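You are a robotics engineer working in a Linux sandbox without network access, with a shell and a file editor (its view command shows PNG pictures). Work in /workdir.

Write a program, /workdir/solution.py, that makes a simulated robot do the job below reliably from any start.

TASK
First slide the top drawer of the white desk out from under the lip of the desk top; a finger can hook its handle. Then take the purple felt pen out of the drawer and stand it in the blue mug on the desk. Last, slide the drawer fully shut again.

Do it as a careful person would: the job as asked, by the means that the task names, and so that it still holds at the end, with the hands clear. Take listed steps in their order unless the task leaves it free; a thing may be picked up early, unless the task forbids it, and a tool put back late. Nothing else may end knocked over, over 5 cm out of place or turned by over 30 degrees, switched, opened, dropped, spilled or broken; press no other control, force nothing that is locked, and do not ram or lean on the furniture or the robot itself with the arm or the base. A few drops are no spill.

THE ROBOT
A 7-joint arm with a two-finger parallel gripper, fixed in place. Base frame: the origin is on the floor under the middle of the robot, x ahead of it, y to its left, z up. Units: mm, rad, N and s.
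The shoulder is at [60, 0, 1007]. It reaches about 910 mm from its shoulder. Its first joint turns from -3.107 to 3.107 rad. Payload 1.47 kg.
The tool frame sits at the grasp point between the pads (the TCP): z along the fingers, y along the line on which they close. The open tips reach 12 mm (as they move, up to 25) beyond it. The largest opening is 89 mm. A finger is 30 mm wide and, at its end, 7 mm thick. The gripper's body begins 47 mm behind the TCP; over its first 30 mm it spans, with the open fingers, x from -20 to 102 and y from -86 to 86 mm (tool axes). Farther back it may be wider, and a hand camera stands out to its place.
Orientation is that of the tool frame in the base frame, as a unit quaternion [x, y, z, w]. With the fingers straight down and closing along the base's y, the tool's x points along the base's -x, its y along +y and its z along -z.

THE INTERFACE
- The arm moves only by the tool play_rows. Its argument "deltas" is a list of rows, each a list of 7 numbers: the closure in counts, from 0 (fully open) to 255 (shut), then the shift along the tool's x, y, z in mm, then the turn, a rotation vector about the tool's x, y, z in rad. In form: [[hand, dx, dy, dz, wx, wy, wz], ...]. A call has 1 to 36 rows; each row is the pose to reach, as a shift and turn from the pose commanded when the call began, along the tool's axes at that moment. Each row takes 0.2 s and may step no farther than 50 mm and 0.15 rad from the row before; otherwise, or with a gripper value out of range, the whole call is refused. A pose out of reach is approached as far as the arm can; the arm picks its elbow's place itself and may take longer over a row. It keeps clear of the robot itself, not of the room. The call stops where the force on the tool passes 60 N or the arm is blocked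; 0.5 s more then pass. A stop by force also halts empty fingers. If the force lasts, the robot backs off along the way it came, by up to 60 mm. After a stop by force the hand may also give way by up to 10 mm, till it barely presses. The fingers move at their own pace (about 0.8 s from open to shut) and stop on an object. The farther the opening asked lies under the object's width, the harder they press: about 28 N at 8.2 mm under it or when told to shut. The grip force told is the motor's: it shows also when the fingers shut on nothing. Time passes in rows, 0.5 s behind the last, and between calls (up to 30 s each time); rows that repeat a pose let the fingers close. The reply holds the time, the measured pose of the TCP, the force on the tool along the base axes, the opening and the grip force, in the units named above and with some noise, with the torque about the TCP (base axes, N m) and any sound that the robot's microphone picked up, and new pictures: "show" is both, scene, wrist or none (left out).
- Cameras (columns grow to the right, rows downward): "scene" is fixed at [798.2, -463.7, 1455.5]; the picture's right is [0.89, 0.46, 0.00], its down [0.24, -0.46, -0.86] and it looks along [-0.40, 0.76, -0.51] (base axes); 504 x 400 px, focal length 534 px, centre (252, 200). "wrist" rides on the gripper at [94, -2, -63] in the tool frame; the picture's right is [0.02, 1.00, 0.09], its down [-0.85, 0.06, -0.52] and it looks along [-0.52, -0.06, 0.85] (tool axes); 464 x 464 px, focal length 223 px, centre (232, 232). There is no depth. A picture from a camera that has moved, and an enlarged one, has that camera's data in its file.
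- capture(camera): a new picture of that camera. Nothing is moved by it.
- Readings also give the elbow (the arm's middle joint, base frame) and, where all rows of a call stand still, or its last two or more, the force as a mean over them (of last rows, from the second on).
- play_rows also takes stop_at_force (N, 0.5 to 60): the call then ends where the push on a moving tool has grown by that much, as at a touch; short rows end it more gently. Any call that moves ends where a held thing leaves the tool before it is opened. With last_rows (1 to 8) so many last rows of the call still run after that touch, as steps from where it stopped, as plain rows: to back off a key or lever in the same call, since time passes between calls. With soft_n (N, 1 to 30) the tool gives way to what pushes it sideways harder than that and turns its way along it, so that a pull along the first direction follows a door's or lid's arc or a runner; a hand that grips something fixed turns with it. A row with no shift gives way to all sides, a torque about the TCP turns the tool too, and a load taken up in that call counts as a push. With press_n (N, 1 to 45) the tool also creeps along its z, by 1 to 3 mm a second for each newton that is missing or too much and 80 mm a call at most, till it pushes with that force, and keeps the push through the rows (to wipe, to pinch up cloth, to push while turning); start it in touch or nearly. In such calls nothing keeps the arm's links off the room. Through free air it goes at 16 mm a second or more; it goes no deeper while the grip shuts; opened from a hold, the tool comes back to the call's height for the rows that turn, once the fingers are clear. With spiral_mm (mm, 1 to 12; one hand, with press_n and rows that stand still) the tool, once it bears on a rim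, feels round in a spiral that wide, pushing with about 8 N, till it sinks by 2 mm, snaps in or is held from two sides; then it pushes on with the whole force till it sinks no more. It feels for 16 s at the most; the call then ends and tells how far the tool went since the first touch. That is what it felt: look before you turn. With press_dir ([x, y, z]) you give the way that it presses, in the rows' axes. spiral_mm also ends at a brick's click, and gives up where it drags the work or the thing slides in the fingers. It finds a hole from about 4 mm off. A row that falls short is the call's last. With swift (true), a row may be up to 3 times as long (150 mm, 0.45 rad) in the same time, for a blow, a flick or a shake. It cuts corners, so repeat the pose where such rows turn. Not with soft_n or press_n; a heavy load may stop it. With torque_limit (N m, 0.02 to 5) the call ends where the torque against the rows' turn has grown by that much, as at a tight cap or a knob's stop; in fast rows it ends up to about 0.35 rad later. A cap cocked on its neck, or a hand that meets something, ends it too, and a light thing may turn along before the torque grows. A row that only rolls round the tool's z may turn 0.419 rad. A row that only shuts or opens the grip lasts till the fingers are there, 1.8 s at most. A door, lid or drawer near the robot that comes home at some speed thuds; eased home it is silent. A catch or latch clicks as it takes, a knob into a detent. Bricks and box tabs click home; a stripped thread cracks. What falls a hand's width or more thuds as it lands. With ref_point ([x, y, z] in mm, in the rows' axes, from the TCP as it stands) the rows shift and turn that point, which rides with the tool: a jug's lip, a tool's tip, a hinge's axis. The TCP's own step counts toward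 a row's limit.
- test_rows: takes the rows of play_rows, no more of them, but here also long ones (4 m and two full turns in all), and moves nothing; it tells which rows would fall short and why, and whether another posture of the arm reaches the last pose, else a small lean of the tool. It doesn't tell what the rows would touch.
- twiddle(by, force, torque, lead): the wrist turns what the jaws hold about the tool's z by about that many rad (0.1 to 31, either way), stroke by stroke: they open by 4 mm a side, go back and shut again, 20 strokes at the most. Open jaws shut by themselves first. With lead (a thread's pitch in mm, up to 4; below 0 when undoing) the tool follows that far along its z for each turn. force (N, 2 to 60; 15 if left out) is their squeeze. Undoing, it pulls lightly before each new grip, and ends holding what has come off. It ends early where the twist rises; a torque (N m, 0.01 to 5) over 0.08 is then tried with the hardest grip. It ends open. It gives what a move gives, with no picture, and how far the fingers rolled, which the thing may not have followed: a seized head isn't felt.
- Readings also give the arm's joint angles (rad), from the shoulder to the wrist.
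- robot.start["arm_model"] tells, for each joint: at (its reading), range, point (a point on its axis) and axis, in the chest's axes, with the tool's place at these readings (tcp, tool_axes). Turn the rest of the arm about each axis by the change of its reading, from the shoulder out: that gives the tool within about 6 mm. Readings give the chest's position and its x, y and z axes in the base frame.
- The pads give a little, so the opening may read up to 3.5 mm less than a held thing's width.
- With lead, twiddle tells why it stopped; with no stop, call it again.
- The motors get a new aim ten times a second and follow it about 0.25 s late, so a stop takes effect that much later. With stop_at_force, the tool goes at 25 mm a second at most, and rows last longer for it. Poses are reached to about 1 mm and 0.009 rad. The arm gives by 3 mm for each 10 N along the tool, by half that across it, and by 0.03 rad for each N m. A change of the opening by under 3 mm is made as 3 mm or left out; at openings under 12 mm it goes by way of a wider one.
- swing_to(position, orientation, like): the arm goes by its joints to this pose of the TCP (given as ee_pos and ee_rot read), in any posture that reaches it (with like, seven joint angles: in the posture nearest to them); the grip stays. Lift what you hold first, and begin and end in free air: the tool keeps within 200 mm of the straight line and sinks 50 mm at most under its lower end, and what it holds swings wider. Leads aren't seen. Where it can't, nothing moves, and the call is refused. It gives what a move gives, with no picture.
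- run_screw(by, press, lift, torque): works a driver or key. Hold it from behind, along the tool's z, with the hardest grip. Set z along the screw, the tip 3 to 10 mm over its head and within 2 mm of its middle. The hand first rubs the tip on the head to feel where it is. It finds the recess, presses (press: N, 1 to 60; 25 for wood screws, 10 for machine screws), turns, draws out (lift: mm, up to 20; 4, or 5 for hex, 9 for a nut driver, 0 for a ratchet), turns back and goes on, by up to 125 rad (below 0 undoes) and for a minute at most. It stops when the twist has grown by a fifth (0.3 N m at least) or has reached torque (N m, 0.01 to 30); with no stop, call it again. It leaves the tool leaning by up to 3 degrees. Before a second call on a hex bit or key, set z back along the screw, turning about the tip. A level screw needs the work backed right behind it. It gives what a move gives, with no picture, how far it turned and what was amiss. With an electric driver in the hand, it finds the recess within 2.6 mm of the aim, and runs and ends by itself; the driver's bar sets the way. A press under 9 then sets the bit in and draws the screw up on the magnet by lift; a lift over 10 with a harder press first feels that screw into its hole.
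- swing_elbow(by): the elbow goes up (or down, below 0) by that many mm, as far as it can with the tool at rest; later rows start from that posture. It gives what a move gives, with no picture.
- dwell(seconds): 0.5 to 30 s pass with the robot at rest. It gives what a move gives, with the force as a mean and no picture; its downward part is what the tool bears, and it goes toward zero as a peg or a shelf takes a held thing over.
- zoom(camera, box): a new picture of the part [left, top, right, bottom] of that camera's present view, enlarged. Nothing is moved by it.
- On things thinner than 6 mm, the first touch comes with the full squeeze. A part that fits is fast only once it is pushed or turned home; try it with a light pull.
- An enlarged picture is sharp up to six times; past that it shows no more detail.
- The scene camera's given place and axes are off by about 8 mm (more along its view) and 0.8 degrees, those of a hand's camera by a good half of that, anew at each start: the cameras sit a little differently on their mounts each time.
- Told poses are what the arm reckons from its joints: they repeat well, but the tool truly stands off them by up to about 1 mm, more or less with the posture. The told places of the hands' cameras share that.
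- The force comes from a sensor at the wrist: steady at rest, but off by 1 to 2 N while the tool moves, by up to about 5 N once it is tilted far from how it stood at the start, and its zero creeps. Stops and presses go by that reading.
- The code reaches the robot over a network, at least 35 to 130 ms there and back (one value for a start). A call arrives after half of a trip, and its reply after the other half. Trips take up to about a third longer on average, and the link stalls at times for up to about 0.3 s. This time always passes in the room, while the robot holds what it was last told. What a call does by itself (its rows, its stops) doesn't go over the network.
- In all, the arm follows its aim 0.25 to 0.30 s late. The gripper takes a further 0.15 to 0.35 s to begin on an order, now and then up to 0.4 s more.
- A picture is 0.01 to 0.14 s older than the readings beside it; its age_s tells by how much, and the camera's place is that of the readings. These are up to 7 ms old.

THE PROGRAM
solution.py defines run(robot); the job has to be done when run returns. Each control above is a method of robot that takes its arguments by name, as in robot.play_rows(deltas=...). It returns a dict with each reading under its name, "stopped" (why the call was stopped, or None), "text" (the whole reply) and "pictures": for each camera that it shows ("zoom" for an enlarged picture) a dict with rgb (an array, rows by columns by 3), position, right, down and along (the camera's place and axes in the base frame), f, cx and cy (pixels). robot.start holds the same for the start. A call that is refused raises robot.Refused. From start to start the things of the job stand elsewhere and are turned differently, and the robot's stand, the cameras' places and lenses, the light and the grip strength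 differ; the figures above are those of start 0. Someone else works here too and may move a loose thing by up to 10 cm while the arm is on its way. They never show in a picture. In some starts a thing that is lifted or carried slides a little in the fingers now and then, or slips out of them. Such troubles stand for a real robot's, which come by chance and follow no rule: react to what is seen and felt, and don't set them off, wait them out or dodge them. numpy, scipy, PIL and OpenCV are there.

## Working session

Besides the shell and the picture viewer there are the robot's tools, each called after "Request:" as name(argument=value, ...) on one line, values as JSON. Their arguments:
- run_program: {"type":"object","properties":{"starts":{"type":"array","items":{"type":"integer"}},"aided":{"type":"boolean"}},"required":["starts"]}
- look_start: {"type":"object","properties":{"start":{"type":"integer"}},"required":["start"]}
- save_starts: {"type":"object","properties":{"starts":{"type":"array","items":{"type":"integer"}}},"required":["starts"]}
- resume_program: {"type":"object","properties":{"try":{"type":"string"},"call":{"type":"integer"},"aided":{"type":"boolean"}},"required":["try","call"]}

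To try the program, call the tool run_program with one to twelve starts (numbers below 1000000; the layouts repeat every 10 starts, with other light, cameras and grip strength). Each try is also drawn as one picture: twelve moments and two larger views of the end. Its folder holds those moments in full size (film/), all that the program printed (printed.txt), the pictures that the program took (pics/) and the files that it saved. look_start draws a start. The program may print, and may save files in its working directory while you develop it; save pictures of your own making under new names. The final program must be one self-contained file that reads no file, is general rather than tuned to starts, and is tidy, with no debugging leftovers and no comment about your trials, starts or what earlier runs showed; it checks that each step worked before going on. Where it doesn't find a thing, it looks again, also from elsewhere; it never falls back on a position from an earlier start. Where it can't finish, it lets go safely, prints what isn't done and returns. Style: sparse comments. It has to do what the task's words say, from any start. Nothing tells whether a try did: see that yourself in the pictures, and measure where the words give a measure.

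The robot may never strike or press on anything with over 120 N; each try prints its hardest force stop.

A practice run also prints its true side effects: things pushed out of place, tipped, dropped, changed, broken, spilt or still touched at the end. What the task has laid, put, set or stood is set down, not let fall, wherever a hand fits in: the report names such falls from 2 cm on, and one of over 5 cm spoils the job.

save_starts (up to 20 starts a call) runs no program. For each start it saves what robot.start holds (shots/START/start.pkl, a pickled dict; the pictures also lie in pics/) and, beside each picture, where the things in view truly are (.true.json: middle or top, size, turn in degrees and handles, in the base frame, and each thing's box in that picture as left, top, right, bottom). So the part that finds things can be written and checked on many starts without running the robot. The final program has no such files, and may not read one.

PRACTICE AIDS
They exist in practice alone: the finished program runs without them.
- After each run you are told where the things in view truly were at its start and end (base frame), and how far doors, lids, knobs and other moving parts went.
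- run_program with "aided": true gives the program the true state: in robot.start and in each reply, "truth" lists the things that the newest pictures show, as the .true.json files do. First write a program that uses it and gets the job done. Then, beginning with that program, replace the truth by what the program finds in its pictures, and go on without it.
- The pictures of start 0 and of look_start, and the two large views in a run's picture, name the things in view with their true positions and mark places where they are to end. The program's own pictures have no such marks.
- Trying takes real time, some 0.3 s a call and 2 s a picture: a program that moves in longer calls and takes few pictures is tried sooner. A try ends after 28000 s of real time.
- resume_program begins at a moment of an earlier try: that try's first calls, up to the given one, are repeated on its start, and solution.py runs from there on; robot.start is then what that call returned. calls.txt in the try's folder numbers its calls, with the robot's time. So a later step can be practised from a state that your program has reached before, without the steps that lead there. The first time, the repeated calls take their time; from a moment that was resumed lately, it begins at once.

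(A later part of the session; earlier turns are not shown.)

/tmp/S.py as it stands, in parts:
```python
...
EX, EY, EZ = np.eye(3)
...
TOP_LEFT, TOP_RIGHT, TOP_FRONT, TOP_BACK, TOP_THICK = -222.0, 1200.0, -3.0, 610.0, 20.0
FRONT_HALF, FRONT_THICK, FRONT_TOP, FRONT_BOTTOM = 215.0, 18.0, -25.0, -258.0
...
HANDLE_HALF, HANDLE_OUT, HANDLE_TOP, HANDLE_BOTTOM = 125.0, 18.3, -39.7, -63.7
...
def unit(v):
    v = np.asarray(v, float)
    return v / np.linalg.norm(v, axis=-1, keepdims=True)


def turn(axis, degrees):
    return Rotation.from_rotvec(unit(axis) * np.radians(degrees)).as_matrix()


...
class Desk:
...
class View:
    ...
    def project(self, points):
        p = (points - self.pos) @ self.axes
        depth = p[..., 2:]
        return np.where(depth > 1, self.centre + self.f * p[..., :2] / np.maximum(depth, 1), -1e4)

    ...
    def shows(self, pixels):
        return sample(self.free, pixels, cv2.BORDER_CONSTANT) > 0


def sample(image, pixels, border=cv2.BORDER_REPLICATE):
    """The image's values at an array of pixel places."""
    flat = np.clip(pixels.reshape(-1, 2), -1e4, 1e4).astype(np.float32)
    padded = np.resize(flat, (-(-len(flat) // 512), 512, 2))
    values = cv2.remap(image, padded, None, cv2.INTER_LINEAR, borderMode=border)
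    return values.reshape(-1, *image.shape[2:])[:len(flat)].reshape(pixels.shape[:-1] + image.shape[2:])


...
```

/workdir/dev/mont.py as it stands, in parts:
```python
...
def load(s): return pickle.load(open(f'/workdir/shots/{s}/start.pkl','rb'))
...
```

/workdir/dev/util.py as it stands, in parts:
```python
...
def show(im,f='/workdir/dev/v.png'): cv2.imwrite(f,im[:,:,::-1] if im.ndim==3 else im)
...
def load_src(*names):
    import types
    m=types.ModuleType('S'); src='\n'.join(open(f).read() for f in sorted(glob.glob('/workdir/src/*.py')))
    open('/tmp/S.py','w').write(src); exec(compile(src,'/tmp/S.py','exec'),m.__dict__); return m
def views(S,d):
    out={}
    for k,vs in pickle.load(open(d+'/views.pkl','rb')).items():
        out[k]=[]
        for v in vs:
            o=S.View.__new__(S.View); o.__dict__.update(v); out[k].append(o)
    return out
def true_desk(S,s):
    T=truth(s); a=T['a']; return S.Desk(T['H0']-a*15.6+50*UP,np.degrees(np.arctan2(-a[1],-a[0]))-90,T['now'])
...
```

View /workdir/dev/v.png

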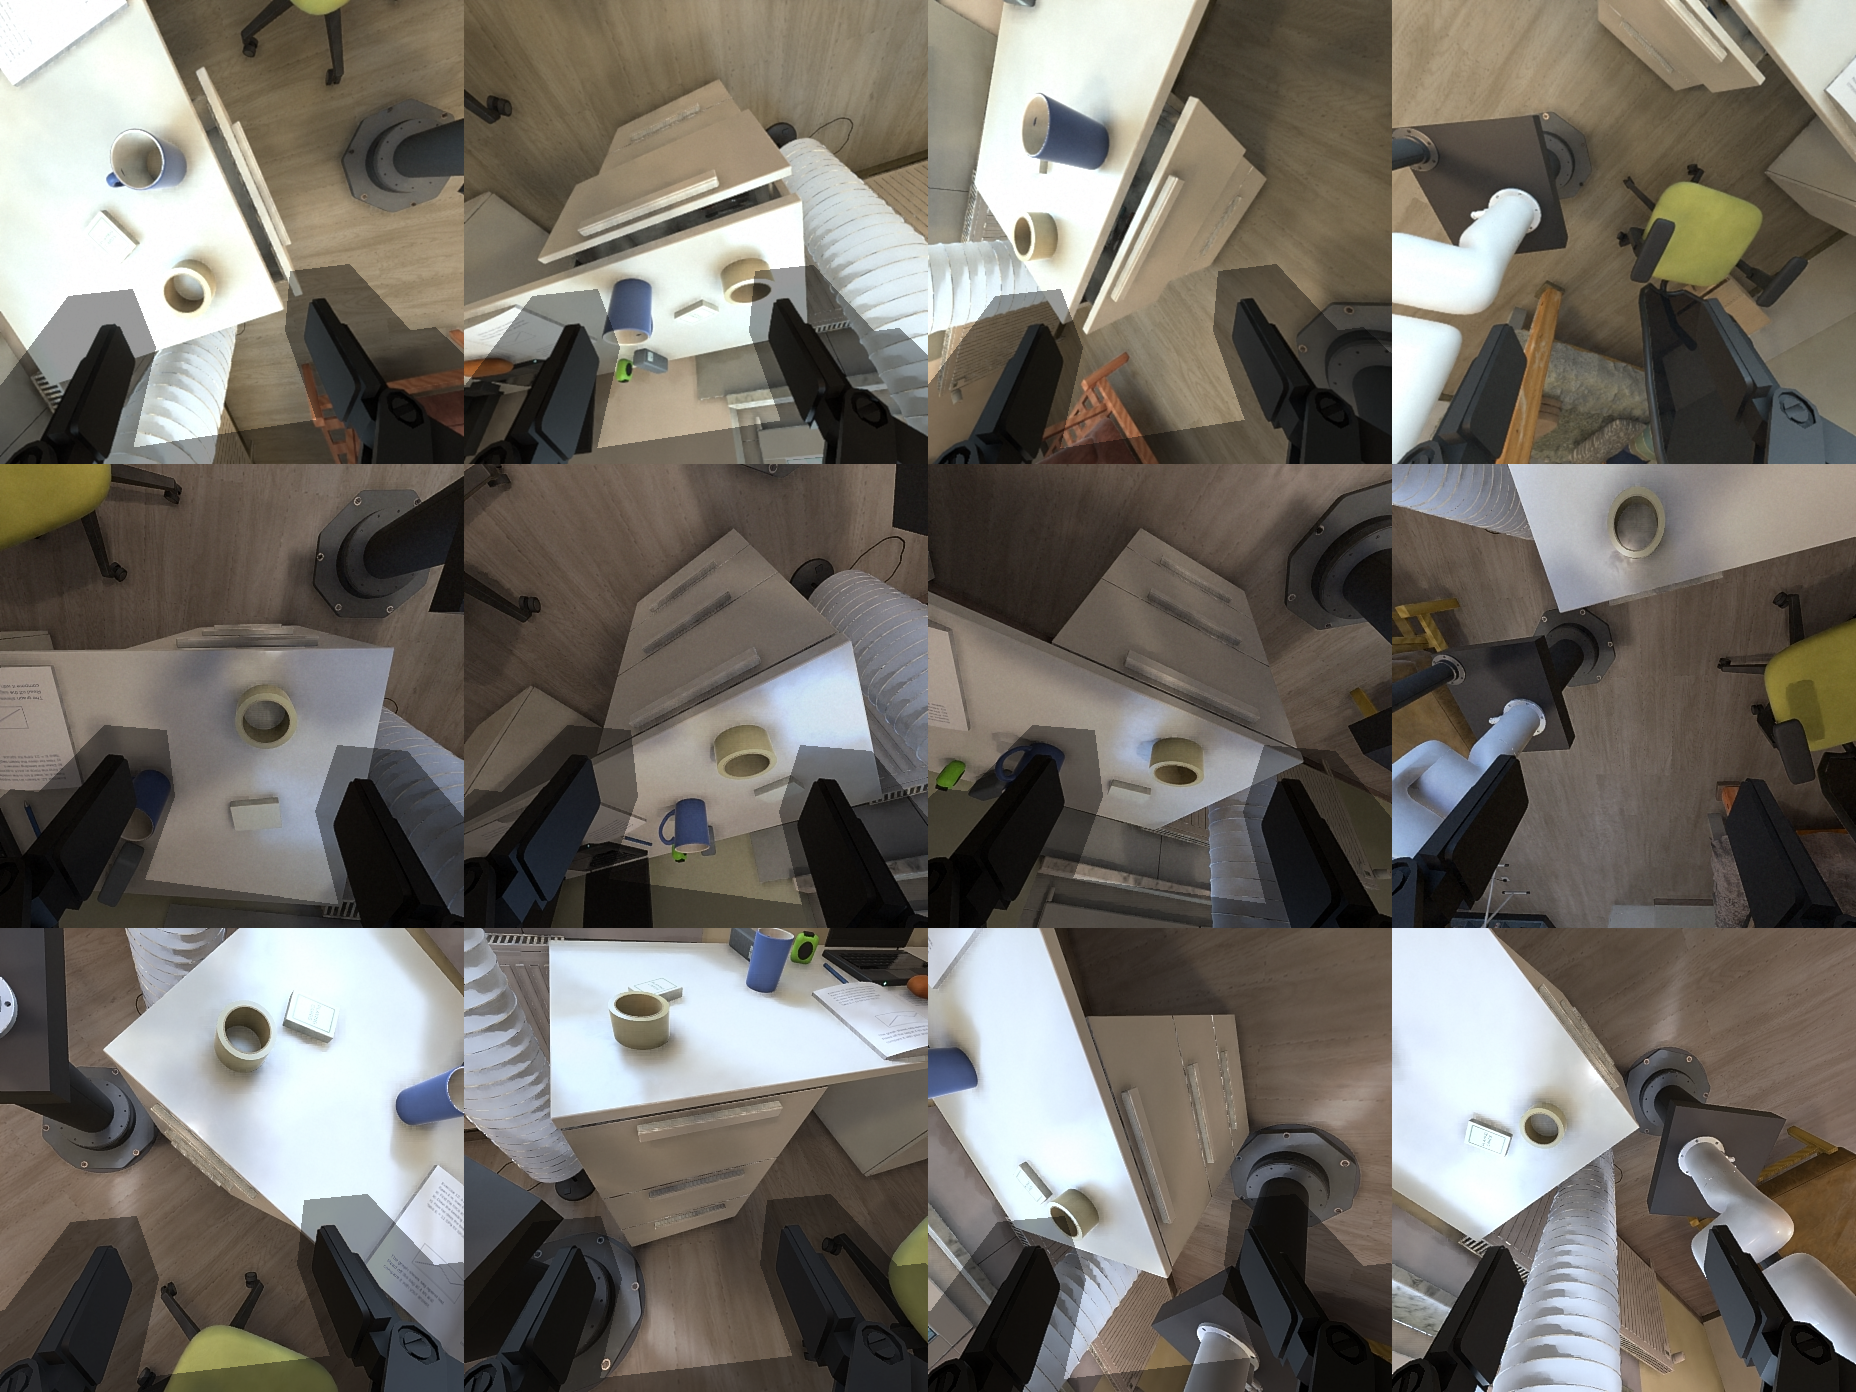

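```bash
cd /workdir; rm src/d_calib.py; cat > src/d_desk.py <<'E'
# ---------------------------------------------------------------- finding the desk

USUAL_DESK_HEIGHT = 760.0

# Straight edges of the desk: from, to, the side that is brighter (None: either), rides on the drawer.
DESK_EDGES = [
    ((TOP_LEFT, 10, 0), (TOP_LEFT, TOP_BACK - 10, 0), EX, False),
    ((TOP_LEFT + 10, TOP_FRONT, 0), (900, TOP_FRONT, 0), EY, False),
    ((-200, TOP_FRONT, -TOP_THICK), (200, TOP_FRONT, -TOP_THICK), EZ, False),
    ((240, TOP_FRONT, -TOP_THICK), (720, TOP_FRONT, -TOP_THICK), EZ, False),
    ((TOP_LEFT + 10, TOP_BACK, 0), (260, TOP_BACK, 0), -EY, False),
    ((-FRONT_HALF, 0, -280), (-FRONT_HALF, 0, -690), None, False),
    ((FRONT_HALF, 0, -280), (FRONT_HALF, 0, -690), None, False),
    ((-FRONT_HALF, 0, -35), (-FRONT_HALF, 0, FRONT_BOTTOM + 10), None, True),
    ((FRONT_HALF, 0, -35), (FRONT_HALF, 0, FRONT_BOTTOM + 10), None, True),
    ((-180, FRONT_THICK, FRONT_TOP), (180, FRONT_THICK, FRONT_TOP), -EY, True),
    ((-200, 0, FRONT_TOP), (200, 0, FRONT_TOP), None, True),
    ((-200, 0, FRONT_BOTTOM), (200, 0, FRONT_BOTTOM), None, True),
    ((-120, -HANDLE_OUT, HANDLE_BOTTOM), (120, -HANDLE_OUT, HANDLE_BOTTOM), None, True),
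    ((-120, -HANDLE_OUT, HANDLE_TOP), (120, -HANDLE_OUT, HANDLE_TOP), EY, True),
]


def desk_corners(views, count=5, cell=6.0, cells=480):
    """Desk poses at which the pictures, laid flat at desk height, show a bright corner."""
    middle = (cells - 1) / 2
    x, y = (np.mgrid[:cells, :cells][::-1] - middle) * cell
    level = np.dstack([x, y, np.full_like(x, USUAL_DESK_HEIGHT)])
    slope, seen = np.zeros((cells, cells, 2), np.float32), np.full((cells, cells, 1), 0.7, np.float32)
    for view in views:
        pixels = view.project(level)
        flat = cv2.GaussianBlur(sample(view.shade, pixels), (0, 0), 1.0)
        step = np.dstack(np.gradient(flat)[::-1])
        valid = cv2.erode(view.shows(pixels).astype(np.uint8), np.ones((5, 5)))[..., None]
        slope += valid * step / (np.linalg.norm(step, axis=2, keepdims=True) + 0.05)
        seen += valid
    slope = cv2.GaussianBlur(slope / seen, (0, 0), 1.0)

    def run_mean(image, first, last, axis):
        mean = ndimage.uniform_filter1d(image, int((last - first) / cell), axis, mode="constant")
        return np.roll(mean, -int((first + last) / 2 / cell), axis)

    in_reach = (np.hypot(x - TOP_LEFT, y) < 1000) & (y > -100)
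    found = []
    for yaw in np.arange(-180, 180, 1.5):
        axes = turn(EZ, yaw)[:2, :2]
        turned = cv2.warpAffine(slope, np.c_[axes, middle - axes @ [middle, middle]], (cells, cells),
                                flags=cv2.INTER_LINEAR | cv2.WARP_INVERSE_MAP)
        rightward, inward = cv2.split(cv2.transform(turned, axes.T))
        side = run_mean(rightward, 0, 600, 0) + 0.5 * run_mean(rightward, 0, 150, 0)
        front = run_mean(inward, 0, 900, 1) + 0.5 * run_mean(inward, 0, 150, 1)
        score = in_reach * np.maximum(side, 0) * np.maximum(front, 0)
        for _ in range(2):
            best = np.unravel_index(np.argmax(score), score.shape)
            origin = turn(EZ, yaw) @ (level[best] - [TOP_LEFT, TOP_FRONT, 0])
            found.append((score[best], Desk(origin, yaw)))
            cv2.circle(score, (int(best[1]), int(best[0])), 4, 0, -1)
    desks = []
    for _, desk in sorted(found, key=lambda item: -item[0]):
        if all(np.linalg.norm(desk.origin - other.origin) > 30 or abs(desk.yaw - other.yaw) > 8 for other in desks):
            desks.append(desk)
        if len(desks) == count:
            break
    return desks


def hidden(points, eye, low, high):
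    """Whether a box stands between these points and the eye."""
    way = eye - points + 1e-9
    near, far = (np.array(low) + 0.7 - points) / way, (np.array(high) - 0.7 - points) / way
    return np.maximum(np.minimum(near, far).max(-1), 0) < np.minimum(np.maximum(near, far).min(-1), 1)


class DeskEdges:
    """The desk's edges, cut into short pieces that are looked for in pictures."""

    def __init__(self):
        pieces = []
        for start, end, bright, rides in DESK_EDGES:
            count = int(round(np.linalg.norm(np.subtract(end, start)) / 60))
            for points in np.linspace(start, end, count * 16).reshape(count, 16, 3):
                pieces.append((points, np.zeros(3) if bright is None else bright, rides))
        self.points, self.bright, self.rides = (np.array(column) for column in zip(*pieces))

    def placed(self, desk):
        return self.points - desk.opening * self.rides[:, None, None] * EY

    def profiles(self, desk, view, reach):
        """For the pieces in view: their numbers, pixel places across each, and the edge strength there."""
        local, eye, face = self.placed(desk), desk.local(view.pos), -desk.opening
        world = desk.world(local)
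        pixels = view.project(world)
        shown = view.shows(pixels).all(1) & ~hidden(world[:, 8], view.pos, (-145, -135, 685), (165, 225, 742))
        for box in (((TOP_LEFT, TOP_FRONT, -TOP_THICK), (TOP_RIGHT, TOP_BACK, 0)),
                    ((-FRONT_HALF, 0, -750), (FRONT_HALF, TOP_BACK, FRONT_BOTTOM)),
                    ((-FRONT_HALF, face, FRONT_BOTTOM), (FRONT_HALF, face + FRONT_THICK, FRONT_TOP))):
            shown &= ~hidden(local[:, ::5], eye, *box).any(1)
        facing = unit(eye - local[:, 8])[:, 1] < -0.2
        shown &= facing | (local[:, 8, 2] > -1) | (self.bright[:, 1] < 0)
        shown &= np.linalg.norm(pixels[:, -1] - pixels[:, 0], axis=1) > 5
        index = np.flatnonzero(shown)
        offsets = np.arange(-reach - 0.5, reach + 0.6, 0.25)
        if not len(index):
            return index, np.zeros((0, len(offsets) - 4, 2)), np.zeros((0, len(offsets) - 4))
        pixels = pixels[index]
        across = unit(pixels[:, -1] - pixels[:, 0])[:, ::-1] * [1, -1]
        sign = np.sign(((view.project(desk.world(local[index, 8] + self.bright[index])) - pixels[:, 8])
                        * across).sum(1)) * self.bright[index].any(1)
        places = pixels[:, None] + offsets[:, None, None] * across[:, None, None]
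        colour = sample(view.rgb.astype(np.float32), places).mean(2)
        step = (colour[:, 4:] - colour[:, :-4]) / (colour.mean(1, keepdims=True) + 12)
        strength = np.where(sign[:, None] == 0, np.sqrt((step ** 2).mean(2)), sign[:, None] * step.mean(2))
        return index, places.mean(2)[:, 2:-2], strength

    def measure(self, desk, view, reach):
        """The pieces found, the rays to them in the camera's axes, and how many were in view."""
        index, places, strength = self.profiles(desk, view, reach)
        peaks = np.zeros_like(strength)
        inner = strength[:, 1:-1]
        peaks[:, 1:-1] = inner * (inner >= strength[:, :-2]) * (inner >= strength[:, 2:]) * (inner > 0.02)
        best = (peaks * np.exp(-np.linspace(-1, 1, peaks.shape[1]) ** 2)).argmax(1)
        rows = np.flatnonzero(peaks.max(1, initial=0) > 0)
        return index[rows], view.rays(places[rows, best[rows]]) @ view.axes, len(index)

    def opening(self, desk, views, low, high):
        """The opening, within these bounds, at which the drawer's edges show best."""
        def evidence(opening):
            total = 0.0
            for view in views:
                index, _, strength = self.profiles(Desk(desk.origin, desk.yaw, opening), view, 0.5)
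                strength = np.maximum(strength[self.rides[index]].max(1, initial=0), 0)
                total += (strength / (strength + 0.06) - 0.15).sum()
            return total

        rough = max(np.arange(low, high + 1, 2.0), key=evidence)
        return max(np.clip(rough + np.arange(-1.5, 2, 0.5), low, high), key=evidence)


def matched_features(views):
    """For pairs of pictures, the rays (in camera axes) to features that both show."""
    sift, matcher = cv2.SIFT_create(1200, contrastThreshold=0.02), cv2.BFMatcher()
    contrast = cv2.createCLAHE(2.0, (4, 4))
    features, pairs = [], []
    for view in views:
        grey = contrast.apply(cv2.cvtColor(view.rgb, cv2.COLOR_RGB2GRAY))
        keys, marks = sift.detectAndCompute(grey, view.free)
        if len(keys) > 10:
            features.append((view, view.rays(np.array([key.pt for key in keys]) - 0.25) @ view.axes, marks))
    for (a, rays_a, marks_a), (b, rays_b, marks_b) in itertools.combinations(features, 2):
        good = [m for m, n in matcher.knnMatch(marks_a, marks_b, k=2) if m.distance < 0.75 * n.distance]
        if good and np.linalg.norm(a.pos - b.pos) > 50:
            pairs.append((a, rays_a[[m.queryIdx for m in good]], b, rays_b[[m.trainIdx for m in good]]))
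    return pairs


def feature_misses(pairs):
    misses = [np.zeros(0)]
    for a, rays_a, b, rays_b in pairs:
        base, one, two = unit(b.pos - a.pos), rays_a @ a.axes.T, rays_b @ b.axes.T
        misses.append(a.f * (np.cross(one, two) @ base) / np.sqrt(2.001 - (one @ base) ** 2 - (two @ base) ** 2))
    return np.concatenate(misses)


def bounded(misses, limit):
    return misses / np.sqrt(1 + (misses / limit) ** 2)


def fit_desk(desk, views, mount, reaches, pairs=(), drawer=False):
    """Fit the desk's pose and, in place, the wrist camera's mount. Also gives the share of edges that fit."""
    edges = DeskEdges()
    usual = np.array([3, 3, 3, 0.006, 0.006, 0.006])
    for reach in reaches:
        found = [(view, *edges.measure(desk, view, reach)) for view in views]
        kept = abs(feature_misses(pairs)) < 1.5 * reach

        def edge_misses(trial):
            world, misses = trial.world(edges.placed(trial)[:, [0, -1]]), []
            for view, index, rays, _ in found:
                normal = unit(np.cross(*(world[index] - view.pos).transpose(1, 0, 2)))
                misses.append(view.f * (normal * (rays @ view.axes.T)).sum(1)[drawer | ~edges.rides[index]])
            return np.concatenate(misses)

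        def residuals(x):
            mount[:] = x[5:] * usual
            misses = np.r_[edge_misses(Desk(x[:3], x[3], x[4])), 0.6 * feature_misses(pairs)[kept]]
            return np.r_[bounded(misses, reach / 3) / 0.5, x[5:], (x[:5] - first[:5]) / 20]

        first = np.r_[desk.origin, desk.yaw, desk.opening, mount / usual]
        x = least_squares(residuals, first, method="lm", max_nfev=150).x
        desk, mount[:] = Desk(x[:3], x[3], x[4]), x[5:] * usual
    in_view = sum((drawer | ~edges.rides[edges.profiles(desk, view, 0.5)[0]]).sum() for view in views)
    return desk, (abs(edge_misses(desk)) < 0.7).sum() / (in_view + 15)


def rough_desk(views, scene, mount):
    """The best desk pose in pictures taken without knowing where it stands."""
    fits = []
    for desk in desk_corners([*views, scene]):
        mount[:] = 0
        fits.append((*fit_desk(desk, views, mount, (7, 4, 2)), mount.copy()))
    desk, share, mount[:] = max(fits, key=lambda fit: fit[1])
    return desk, share


def exact_desk(desk, views, near, mount):
    pairs = matched_features(views)
    desk, _ = fit_desk(desk, views, mount, (5, 3), pairs)
    desk.opening = DeskEdges().opening(desk, near, 0, 200)
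    return fit_desk(desk, views, mount, (2, 1.5), pairs, drawer=True)
E
cat > dev/t_desk.py <<'E'
from util import *
S=load_src()
def err(d,T): return np.r_[T.local(d.origin),(d.yaw-T.yaw+180)%360-180,d.opening-T.opening].round(1).tolist()
for r in sorted(sum([glob.glob('/workdir/runs/'+a) for a in sys.argv[1:]],[])):
    s=int(r.split('start')[-1]); V=views(S,r); T=true_desk(S,s); m=V['survey'][0].mount; m[:]=0; t=time.time()
    fits=[]
    for d in S.desk_corners(V['survey']+V['scene']):
        m[:]=0; d2,sh=S.fit_desk(d,V['survey'],m,(7,4,2)); fits.append((d2,sh,m.copy(),round(np.linalg.norm(d2.origin-T.origin))))
    d,sh,m[:],_=max(fits,key=lambda f:f[1]); t1=time.time()
    d2,sh2=S.exact_desk(d,V['survey']+V['near'],V['near'],m)
    print(s,[(f[3],float(f[1].round(2))) for f in fits],'|',err(d2,T),sh2.round(2),m[:3].round(1),round(t1-t,1),round(time.time()-t1,1),flush=True)
    pickle.dump((d2.origin,d2.yaw,d2.opening,m),open(r+'/fit.pkl','wb'))
E
python3 dev/t_desk.py '011_*'
```

```text
0 [(14, 0.74), (577, 0.36), (729, 0.19), (481, 0.46), (509, 0.21)] | [-6.3, -2.1, 6.8, -0.1, -1.7] 0.68 [ 6.6  3.  -1.7] 2.8 2.8
1 [(25, 0.8), (18, 0.19), (165, 0.54), (217, 0.23), (695, 0.28)] | [-3.5, -3.8, 2.1, 0.1, 1.3] 0.73 [-1.5 -3.3 -3.4] 2.8 2.5
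2 [(9, 0.83), (31, 0.34), (448, 0.46), (169, 0.28), (31, 0.21)] | [-6.3, 1.0, -2.8, -0.1, 1.8] 0.74 [ 2.5 -0.7  6. ] 2.6 2.2
3 [(8, 0.79), (80, 0.44), (138, 0.45), (567, 0.28), (555, 0.24)] | [-5.4, -0.2, -0.3, -0.1, 1.4] 0.75 [-1.  -0.5  1.8] 2.5 2.3
4 [(6, 0.72), (455, 0.26), (666, 0.28), (658, 0.24), (60, 0.25)] | [-7.0, -0.6, -0.7, 0.0, 2.1] 0.72 [-3.8 -0.6  0.6] 3.0 2.6
5 [(451, 0.62), (8, 0.86), (417, 0.46), (43, 0.55), (467, 0.19)] | [-4.9, -0.6, -1.0, 0.0, 2.2] 0.7 [ 1.9 -0.6 -0.8] 2.4 3.0
6 [(8, 0.77), (411, 0.21), (392, 0.19), (566, 0.5), (556, 0.34)] | [-3.3, -0.9, 0.9, -0.1, 0.7] 0.78 [ 0.8  1.9 -6.6] 3.0 2.1
7 [(11, 0.68), (465, 0.48), (34, 0.21), (11, 0.67), (25, 0.17)] | [-6.3, -1.0, 4.7, -0.1, 2.1] 0.69 [5.1 4.8 2.2] 2.7 3.5
8 [(4, 0.84), (447, 0.52), (4, 0.84), (21, 0.19), (385, 0.47)] | [-3.2, 0.6, -1.1, 0.1, 2.4] 0.79 [ 2.8 -1.3  0. ] 2.6 2.0
9 [(26, 0.83), (409, 0.43), (697, 0.32), (432, 0.34), (383, 0.24)] | [-0.5, -4.4, 6.3, 0.1, -0.0] 0.73 [1.8 2.  7.3] 3.2 3.9
```

```bash
cd /workdir; cat > dev/t_dims.py <<'E'
from util import *
from scipy.optimize import least_squares
S=load_src()
data=[]
for r in sorted(sum([glob.glob('/workdir/runs/'+a) for a in sys.argv[1:]],[])):
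    s=int(r.split('start')[-1]); V=views(S,r); T=true_desk(S,s); m=V['survey'][0].mount; m[:]=pickle.load(open(r+'/fit.pkl','rb'))[3]
    vs=V['survey']+V['near']; data.append((T,vs,m,S.matched_features(vs)))
E=S.DeskEdges(); base=E.points.copy()
eid=np.concatenate([[i]*int(round(np.linalg.norm(np.subtract(e[1],e[0]))/60)) for i,e in enumerate(S.DESK_EDGES)]); ne=len(S.DESK_EDGES)
off=np.zeros((ne,3))
def miss(T,found,off):
    w=T.world((base+off[eid][:,None]-T.opening*E.rides[:,None,None]*S.EY)[:,[0,-1]]); o=[]
    for v,i,rays,_ in found:
        n=S.unit(np.cross(*(w[i]-v.pos).transpose(1,0,2))); o.append(v.f*(n*(rays@v.axes.T)).sum(1))
    return np.concatenate(o)
for reach in (5,4,3,2,2,1.5,1.5,1.5):
    E.points=base+off[eid][:,None]
    F=[[(v,*E.measure(T,v,reach)) for v in vs] for T,vs,m,p in data]
    off=least_squares(lambda x:np.r_[np.concatenate([S.bounded(miss(d[0],f,x.reshape(-1,3)),reach/3) for d,f in zip(data,F)])/.5,x/2],off.ravel()).x.reshape(-1,3)
    for (T,vs,m,p),f in zip(data,F):
        kept=abs(S.feature_misses(p))<1.5*reach; us=np.array([3,3,3,.006,.006,.006])
        def res(x): m[:]=x*us; return np.r_[S.bounded(np.r_[miss(T,f,off),.6*S.feature_misses(p)[kept]],reach/3)/.5,x]
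        m[:]=least_squares(res,m/us).x*us
M=np.concatenate([miss(d[0],f,off) for d,f in zip(data,F)]); I=np.concatenate([eid[x[1]] for f in F for x in f])
N=np.concatenate([eid[E.profiles(T,v,.5)[0]] for T,vs,m,p in data for v in vs])
for i,e in enumerate(S.DESK_EDGES): print(i,(np.array(e[0])+off[i]).round(1),off[i].round(1),(N==i).sum(),(I==i).sum(),'med',np.median(abs(M[I==i])).round(2))
for T,vs,m,p in data: f=abs(S.feature_misses(p)); print(m[:3].round(1),(f<2).sum(),np.median(f[f<2]).round(2),end='; ')
E
python3 dev/t_dims.py '011_*'
```

```text
0 [-227.1   10.    -0. ] [-5.1  0.  -0. ] 376 369 med 0.2
1 [-212.    -2.7   -0.4] [-0.   0.3 -0.4] 760 721 med 0.22
2 [-200.    -3.6  -20.1] [ 0.  -0.6 -0.1] 285 277 med 0.2
3 [240.   -2.9 -21. ] [ 0.   0.1 -1. ] 140 138 med 0.15
4 [-2.120e+02  6.153e+02  6.000e-01] [0.  5.3 0.6] 194 194 med 0.14
5 [-2.251e+02  1.000e-01 -2.800e+02] [-10.1   0.1   0. ] 164 159 med 0.18
6 [ 224.1   -1.  -280. ] [ 9.1 -1.  -0. ] 143 133 med 0.24
7 [-2.249e+02 -1.000e-01 -3.500e+01] [-9.9 -0.1  0. ] 150 145 med 0.19
8 [224.   -1.3 -35. ] [ 9.  -1.3  0. ] 159 152 med 0.22
9 [-180.   18.  -25.] [0. 0. 0.] 0 0 med nan
10 [-200.    -0.7  -27.5] [ 0.  -0.7 -2.5] 288 281 med 0.2
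11 [-200.    -1.5 -260.1] [-0.  -1.5 -2.1] 291 239 med 0.25
12 [-120.   -18.1  -62.9] [-0.   0.2  0.8] 168 160 med 0.18
13 [-120.   -17.9  -43.5] [-0.   0.4 -3.8] 167 166 med 0.19
[11.5 -1.4  1. ] 535 0.36; [-1.9 -1.8 -5.5] 588 0.32; [ 2.2 -0.3  2.6] 833 0.17; [-0.6 -1.  -0.2] 432 0.25; [-3.8 -0.2  0.2] 901 0.15; [2.  0.7 0.7] 232 0.32; [ 0.9  0.9 -8. ] 520 0.28; [5.1 0.6 6.5] 283 0.43; [ 3.9 -0.6 -3.8] 509 0.28; [2.5 1.9 6.7] 503 0.27; 
numpy/_core/fromnumeric.py:3860: RuntimeWarning: Mean of empty slice.
  return _methods._mean(a, axis=axis, dtype=dtype,
numpy/_core/_methods.py:144: RuntimeWarning: invalid value encountered in scalar divide
  ret = ret.dtype.type(ret / rcount)
```

```bash
cd /workdir && ls && ls src dev && cat src/a_base.py src/b_arm.py
```

```text
dev
pics
runs
shots
solution.py
src
start0
dev:
e1.py
e2.py
mont.py
scene_a.png
scene_b.png
sheet.py
t_cal.py
t_desk.py
t_dims.py
util.py
v.png
wrist_a.png
wrist_b.png
xlib.py

src:
a_base.py
b_arm.py
c_view.py
d_desk.py
"""Open the desk's top drawer, stand the purple felt pen in the blue mug, shut the drawer."""
import itertools

import cv2
import numpy as np
from scipy import ndimage
from scipy.optimize import least_squares, minimize
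from scipy.spatial.transform import Rotation

EX, EY, EZ = np.eye(3)

# The desk's shape in its own frame: x to the right of the drawer's middle,
# y inward from the shut drawer's face, z up from the desk top.
TOP_LEFT, TOP_RIGHT, TOP_FRONT, TOP_BACK, TOP_THICK = -222.0, 1200.0, -3.0, 610.0, 20.0
FRONT_HALF, FRONT_THICK, FRONT_TOP, FRONT_BOTTOM = 215.0, 18.0, -25.0, -258.0
BOX_HALF, BOX_TOP, BOX_FLOOR, BOX_DEPTH = 182.0, -60.0, -236.0, 380.0
HANDLE_HALF, HANDLE_OUT, HANDLE_TOP, HANDLE_BOTTOM = 125.0, 18.3, -39.7, -63.7
MUG_RADIUS, MUG_HEIGHT = 39.0, 95.0
PEN_LENGTH, PEN_RADIUS = 136.0, 5.5

MAX_GAP = 88.8
FINGER_HALF = 15.0


class Failed(Exception):
    """A step that could not be done."""


def unit(v):
    v = np.asarray(v, float)
    return v / np.linalg.norm(v, axis=-1, keepdims=True)


def turn(axis, degrees):
    return Rotation.from_rotvec(unit(axis) * np.radians(degrees)).as_matrix()


def frame(z, x):
    z = unit(z)
    x = unit(x - np.dot(x, z) * z)
    return np.column_stack([x, np.cross(z, x), z])


def heading(degrees):
    return turn(EZ, degrees) @ EX


def tip_reach(gap):
    """How far the fingertips stand beyond the TCP."""
    return float(np.interp(gap, [0, 20, 40, 60, 75, MAX_GAP], [24.6, 24.6, 23.3, 20.4, 16.9, 12.4]))


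class Desk:
    def __init__(self, origin, yaw, opening=0.0):
        self.origin = np.array(origin, float)
        self.yaw = float(yaw)
        self.opening = float(opening)
        self.axes = turn(EZ, yaw)
        self.right, self.inward = self.axes[:, 0], self.axes[:, 1]

    def world(self, points):
        return np.asarray(points, float) @ self.axes.T + self.origin

    def local(self, points):
        return (np.asarray(points, float) - self.origin) @ self.axes
# ---------------------------------------------------------------- arm and room

class Arm:
    """Kinematics for whole batches of postures."""

    def __init__(self, start):
        model = start["arm_model"]
        chest, axes = np.array(start["chest position"]), np.array(start["chest axes"]).T
        self.at = np.array(model["at"])
        self.low, self.high = np.array(model["range"]).T
        self.points = np.array(model["point"]) @ axes.T + chest
        self.axes = unit(np.array(model["axis"]) @ axes.T)
        self.tcp = axes @ model["tcp"] + chest
        self.tool = Rotation.from_matrix(axes @ np.array(model["tool_axes"]).T).as_matrix()
        self.skew = [np.cross(np.eye(3), axis) for axis in self.axes]
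        self.shoulder = self.points[0]

    def forward(self, q):
        """TCP, tool axes, joint points and joint axes."""
        rot, shift = np.tile(np.eye(3), (len(q), 1, 1)), np.zeros((len(q), 3))
        points, axes = [], []
        for point, axis, skew, angle in zip(self.points, self.axes, self.skew, (q - self.at).T):
            points.append(rot @ point + shift)
            axes.append(rot @ axis)
            angle = angle[:, None, None]
            rot = rot @ (np.eye(3) + np.sin(angle) * skew + (1 - np.cos(angle)) * (skew @ skew))
            shift = points[-1] - rot @ point
        return rot @ self.tcp + shift, rot @ self.tool, np.stack(points, 1), np.stack(axes, 1)

    def follow(self, pos, rot, q, rounds=8, upright=0):
        """Postures near q for these poses, and each one's room to the joint limits (-1: no posture)."""
        q = np.array(q, float)
        for step in range(rounds + 1):
            tcp, tool, points, axes = self.forward(q)
            twist = Rotation.from_matrix(rot @ tool.transpose(0, 2, 1)).as_rotvec()
            miss = np.hstack([(pos - tcp) / 300, twist])
            if step == rounds:
                break
            jac = np.concatenate([np.cross(axes, tcp[:, None] - points) / 300, axes], 2)
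            normal = jac @ jac.transpose(0, 2, 1) + 3e-4 * np.eye(7)
            pull = jac @ miss[:, :, None]
            if step < upright:
                normal[:, 2, 2] += 0.05
                pull[:, 2, 0] -= 0.05 * q[:, 2]
            change = np.linalg.solve(normal, pull)[:, :, 0]
            q += change / np.maximum(1, abs(change).max(1, keepdims=True) / 0.4)
            if step < upright:
                q[:, 6] = (q[:, 6] + np.pi) % (2 * np.pi) - np.pi
                q[:, 3] = np.clip(q[:, 3], 0.5, self.high[3])
        room = np.minimum(q - self.low, self.high - q).min(1)
        room = np.minimum(room, q[:, 3] - 0.5)
        return q, np.where(np.linalg.norm(miss, axis=1) < 4e-3, room, -1.0)

    def solve(self, pos, rot):
        """Elbow-up postures for these poses."""
        seed = np.tile([0, 0.3, 0, 1.7, 0, 1.1, 0.0], (len(pos), 1))
        seed[:, 0] = np.arctan2(pos[:, 1] - self.shoulder[1], pos[:, 0] - self.shoulder[0])
        rest = self.forward(seed)[1].transpose(0, 2, 1) @ rot
        seed[:, 6] = np.arctan2(rest[:, 1, 0] - rest[:, 0, 1], rest[:, 0, 0] + rest[:, 1, 1])
        return self.follow(pos, rot, seed, rounds=26, upright=22)

    def balls(self, q, gap):
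        """Centres and radii of balls that cover the hand and wrist, and the rest of the arm."""
        tcp, tool, points, axes = self.forward(q)
        shape = hand_shape(gap)
        hand = tcp[:, None] + shape[:, :3] @ tool.transpose(0, 2, 1)
        elbow, wrist, along, side = points[:, 3], points[:, 5], axes[:, 4], -axes[:, 5]
        near = [wrist, wrist + 42 * side, (wrist + tcp - 247 * tool[:, :, 2]) / 2, wrist - 55 * along + 42 * side]
        far = [wrist - 115 * along + 25 * side, wrist - 180 * along, wrist - 250 * along,
               elbow, elbow - 70 * axes[:, 3], (points[:, 1] + points[:, 2]) / 2]
        return ((np.concatenate([hand, np.stack(near, 1)], 1), np.r_[shape[:, 3], 48, 48, 46, 44]),
                (np.stack(far, 1), np.array([50, 50, 62, 62, 62, 70.0])))


def hand_shape(gap):
    """Balls (x, y, z, radius) in the tool frame; the fingertips are left out."""
    balls = [(98, 0, -74, 24), (65, 0, -102, 12), (-40, 0, -90, 23), (-40, 0, -114, 23)]
    balls += [(0, 0, z, 41) for z in (-130, -160, -190, -220, -255)]
    for side in (-1, 1):
        balls += [(0, side * 30, -64, 27), (0, side * 24, -92, 33), (0, side * 16, -125, 37),
                  (0, side * (gap / 2 + 32), -62 - gap / 8, 14),
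                  (0, side * (gap / 2 + 8), tip_reach(gap) - 45, 17)]
    return np.array(balls, float)


def box_distance(points, low, high):
    out = np.maximum(np.array(low) - points, points - np.array(high))
    return np.linalg.norm(np.maximum(out, 0), axis=-1) + np.minimum(out.max(-1), 0)


def post_distance(points, centre, radius, top):
    side = np.linalg.norm(points[..., :2] - centre[:2], axis=-1) - radius
    above = points[..., 2] - top
    return np.hypot(np.maximum(side, 0), np.maximum(above, 0)) + np.minimum(np.maximum(side, above), 0)


def stand_distance(points):
    return box_distance(points, (-145, -135, 0), (165, 225, 740))


class Room:
    """What the arm has to keep clear of."""

    def __init__(self, arm):
        self.arm = arm
        self.desk = None
        self.mug = None

    def distance(self, points, opening=None):
        if self.desk is None:
            return points[..., 2] - 900
        p = self.desk.local(points)
        face = -(self.desk.opening if opening is None else opening)
        boxes = [((TOP_LEFT, TOP_FRONT, -800), (TOP_RIGHT, TOP_BACK, 0)),
                 ((-FRONT_HALF, face, FRONT_BOTTOM), (FRONT_HALF, face + FRONT_THICK, FRONT_TOP)),
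                 ((-HANDLE_HALF, face - HANDLE_OUT, HANDLE_BOTTOM), (HANDLE_HALF, face, HANDLE_TOP)),
                 ((-BOX_HALF - 16, face, FRONT_BOTTOM), (-BOX_HALF, 0, BOX_TOP)),
                 ((BOX_HALF, face, FRONT_BOTTOM), (BOX_HALF + 16, 0, BOX_TOP)),
                 ((-BOX_HALF, face, FRONT_BOTTOM), (BOX_HALF, 0, BOX_FLOOR + 2 * PEN_RADIUS)),
                 ((540, 280, 0), (TOP_RIGHT, TOP_BACK, 280)),      # laptop
                 ((-2000, TOP_BACK, -800), (2000, 2000, 2000))]    # wall
        found = [box_distance(p, low, high) for low, high in boxes]
        found.append(post_distance(p, np.array([-393, 352]), 135, 440))  # floor lamp
        if self.mug is not None:
            found.append(post_distance(points, self.mug, MUG_RADIUS, self.desk.origin[2] + MUG_HEIGHT))
        return np.min(found, 0)

    def clearance(self, q, gap, opening=None):
        (hand, hand_radii), (links, link_radii) = self.arm.balls(q, gap)
        points, radii = np.concatenate([hand, links], 1), np.r_[hand_radii, link_radii]
        free = np.minimum(self.distance(points, opening), stand_distance(points))
        free = np.minimum(free, post_distance(points, np.array([-100, 170]), 30, 2000))  # the robot's mast
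        column = post_distance(hand, self.arm.shoulder, 65, self.arm.shoulder[2])
        joint = np.linalg.norm(hand - self.arm.shoulder, axis=-1) - 115
        return np.minimum((free - radii).min(1), (np.minimum(column, joint) - hand_radii).min(1))

    def trace(self, path, rot, gap, openings=None, q=None):
        """First and last postures, least joint room and least clearance along straight paths."""
        first, room = self.arm.solve(path[0], rot) if q is None else self.arm.follow(path[0], rot, q)
        q, clear = first, np.inf
        for pos, opening in zip(path, [None] * len(path) if openings is None else openings):
            last, (q, left) = q, self.arm.follow(pos, rot, q, rounds=5)
            room = np.where(abs(q - last).max(1) < 0.7, np.minimum(room, left), -1.0)
            clear = np.minimum(clear, self.clearance(q, gap, opening))
        return first, q, room, clear


class Hand:
    """Moves the tool and keeps track of the commanded pose."""

    def __init__(self, robot, room):
        self.robot, self.room, self.arm = robot, room, room.arm
        self.note(robot.start)
        self.aim, self.aim_rot = self.pos, self.rot
        self.closure = 0

    def note(self, reply):
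        self.pos = np.array(reply["ee_pos"], float)
        self.rot = Rotation.from_quat(reply["ee_rot"]).as_matrix()
        self.q = np.array(reply["joint angles"], float)
        self.force = np.array(reply["ft_force"], float)
        self.gap = float(reply["finger_gap"])
        return reply

    def line(self, pos, rot=None, step=25.0, touch=None):
        """Move in a straight line; tells whether the move was stopped on the way."""
        pos, rot = np.asarray(pos, float), self.aim_rot if rot is None else rot
        options = {} if touch is None else {"stop_at_force": touch}
        while True:
            way = pos - self.aim
            twist = Rotation.from_matrix(self.aim_rot.T @ rot).as_rotvec()
            count = max(1, int(np.ceil(max(np.linalg.norm(way) / step, np.linalg.norm(twist) / 0.1))))
            shares = np.arange(1, min(count, 36) + 1) / count
            rows = [[self.closure, *(share * np.r_[way @ self.aim_rot, twist]).tolist()] for share in shares]
            reply = self.note(self.robot.play_rows(deltas=rows, **options))
            if "out of reach" in reply["text"]:
                self.aim, self.aim_rot = self.pos, self.rot
                raise Failed("a pose is out of the arm's reach")
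            share = shares[-1]
            if reply["stopped"]:
                share = (self.pos - self.aim) @ way / max(way @ way, 1.0)
            self.aim = self.aim + share * way
            self.aim_rot = self.aim_rot @ Rotation.from_rotvec(np.clip(share, 0, 1) * twist).as_matrix()
            if reply["stopped"] or count <= 36:
                return bool(reply["stopped"])

    def shift(self, way, **options):
        return self.line(self.aim + way, **options)

    def rest(self, rows=2):
        self.note(self.robot.play_rows(deltas=[[self.closure, 0, 0, 0, 0, 0, 0]] * rows))

    def grip(self, gap):
        closure = int(round(np.clip(255 * (1 - gap / MAX_GAP), 0, 255)))
        if closure != self.closure:
            self.closure = closure
            self.rest(3)

    def swing(self, q, depth=2):
        pos, rot = (value[0] for value in self.arm.forward(q[None])[:2])
        try:
            reply = self.note(self.robot.swing_to(
                position=pos.tolist(), orientation=Rotation.from_matrix(rot).as_quat().tolist(), like=q.tolist()))
        except self.robot.Refused as refusal:
            if depth == 0:
                raise Failed(f"the arm can't swing there: {refusal}") from None
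            self.swing((self.q + q) / 2, depth - 1)
            self.swing(q, depth - 1)
            return
        if reply["stopped"]:
            self.aim, self.aim_rot = self.pos, self.rot
            raise Failed(reply["stopped"])
        self.aim, self.aim_rot = pos, rot

    def route_clearance(self, route):
        """Least clearance on the way, of the arm and of the fingertips over the things on the desk."""
        q = np.vstack([np.linspace(a, b, 16) for a, b in zip(route, route[1:])])
        tcp, tool = self.arm.forward(q)[:2]
        tips = tcp + 15 * tool[:, :, 2]
        ends = np.linalg.norm(tips[:, None, :2] - tips[[0, -1], :2], axis=2).min(1)
        free = self.room.distance(tips) - np.minimum(self.gap / 2 + 50, 2 * ends)
        return np.minimum(self.room.clearance(q, self.gap), free).min()

    def travel(self, q):
        """Go to a posture through free air, by way of raised poses where needed."""
        ends = np.array([self.q, q])
        pos, rot = self.arm.forward(ends)[:2]
        enough = min(25, *(self.route_clearance([end, end]) - 3 for end in ends))
        routes = [[self.q, q]]
        for lift in (60, 130, 220):
            raised, room = self.arm.follow(pos + lift * EZ, rot, ends)
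            routes.append([self.q, *raised[room > 0.03], q])
        tucked = np.array([[end[0], -0.3, 0, 1.9, 0, 1.55, end[6]] for end in ends])
        routes.append([self.q, *tucked, q])
        scores = [min(self.route_clearance(route), enough) for route in routes]
        if max(scores) < min(enough, 3):
            raise Failed("there is no clear way for the arm")
        for posture in routes[int(np.argmax(scores))][1:]:
            self.swing(posture)
```

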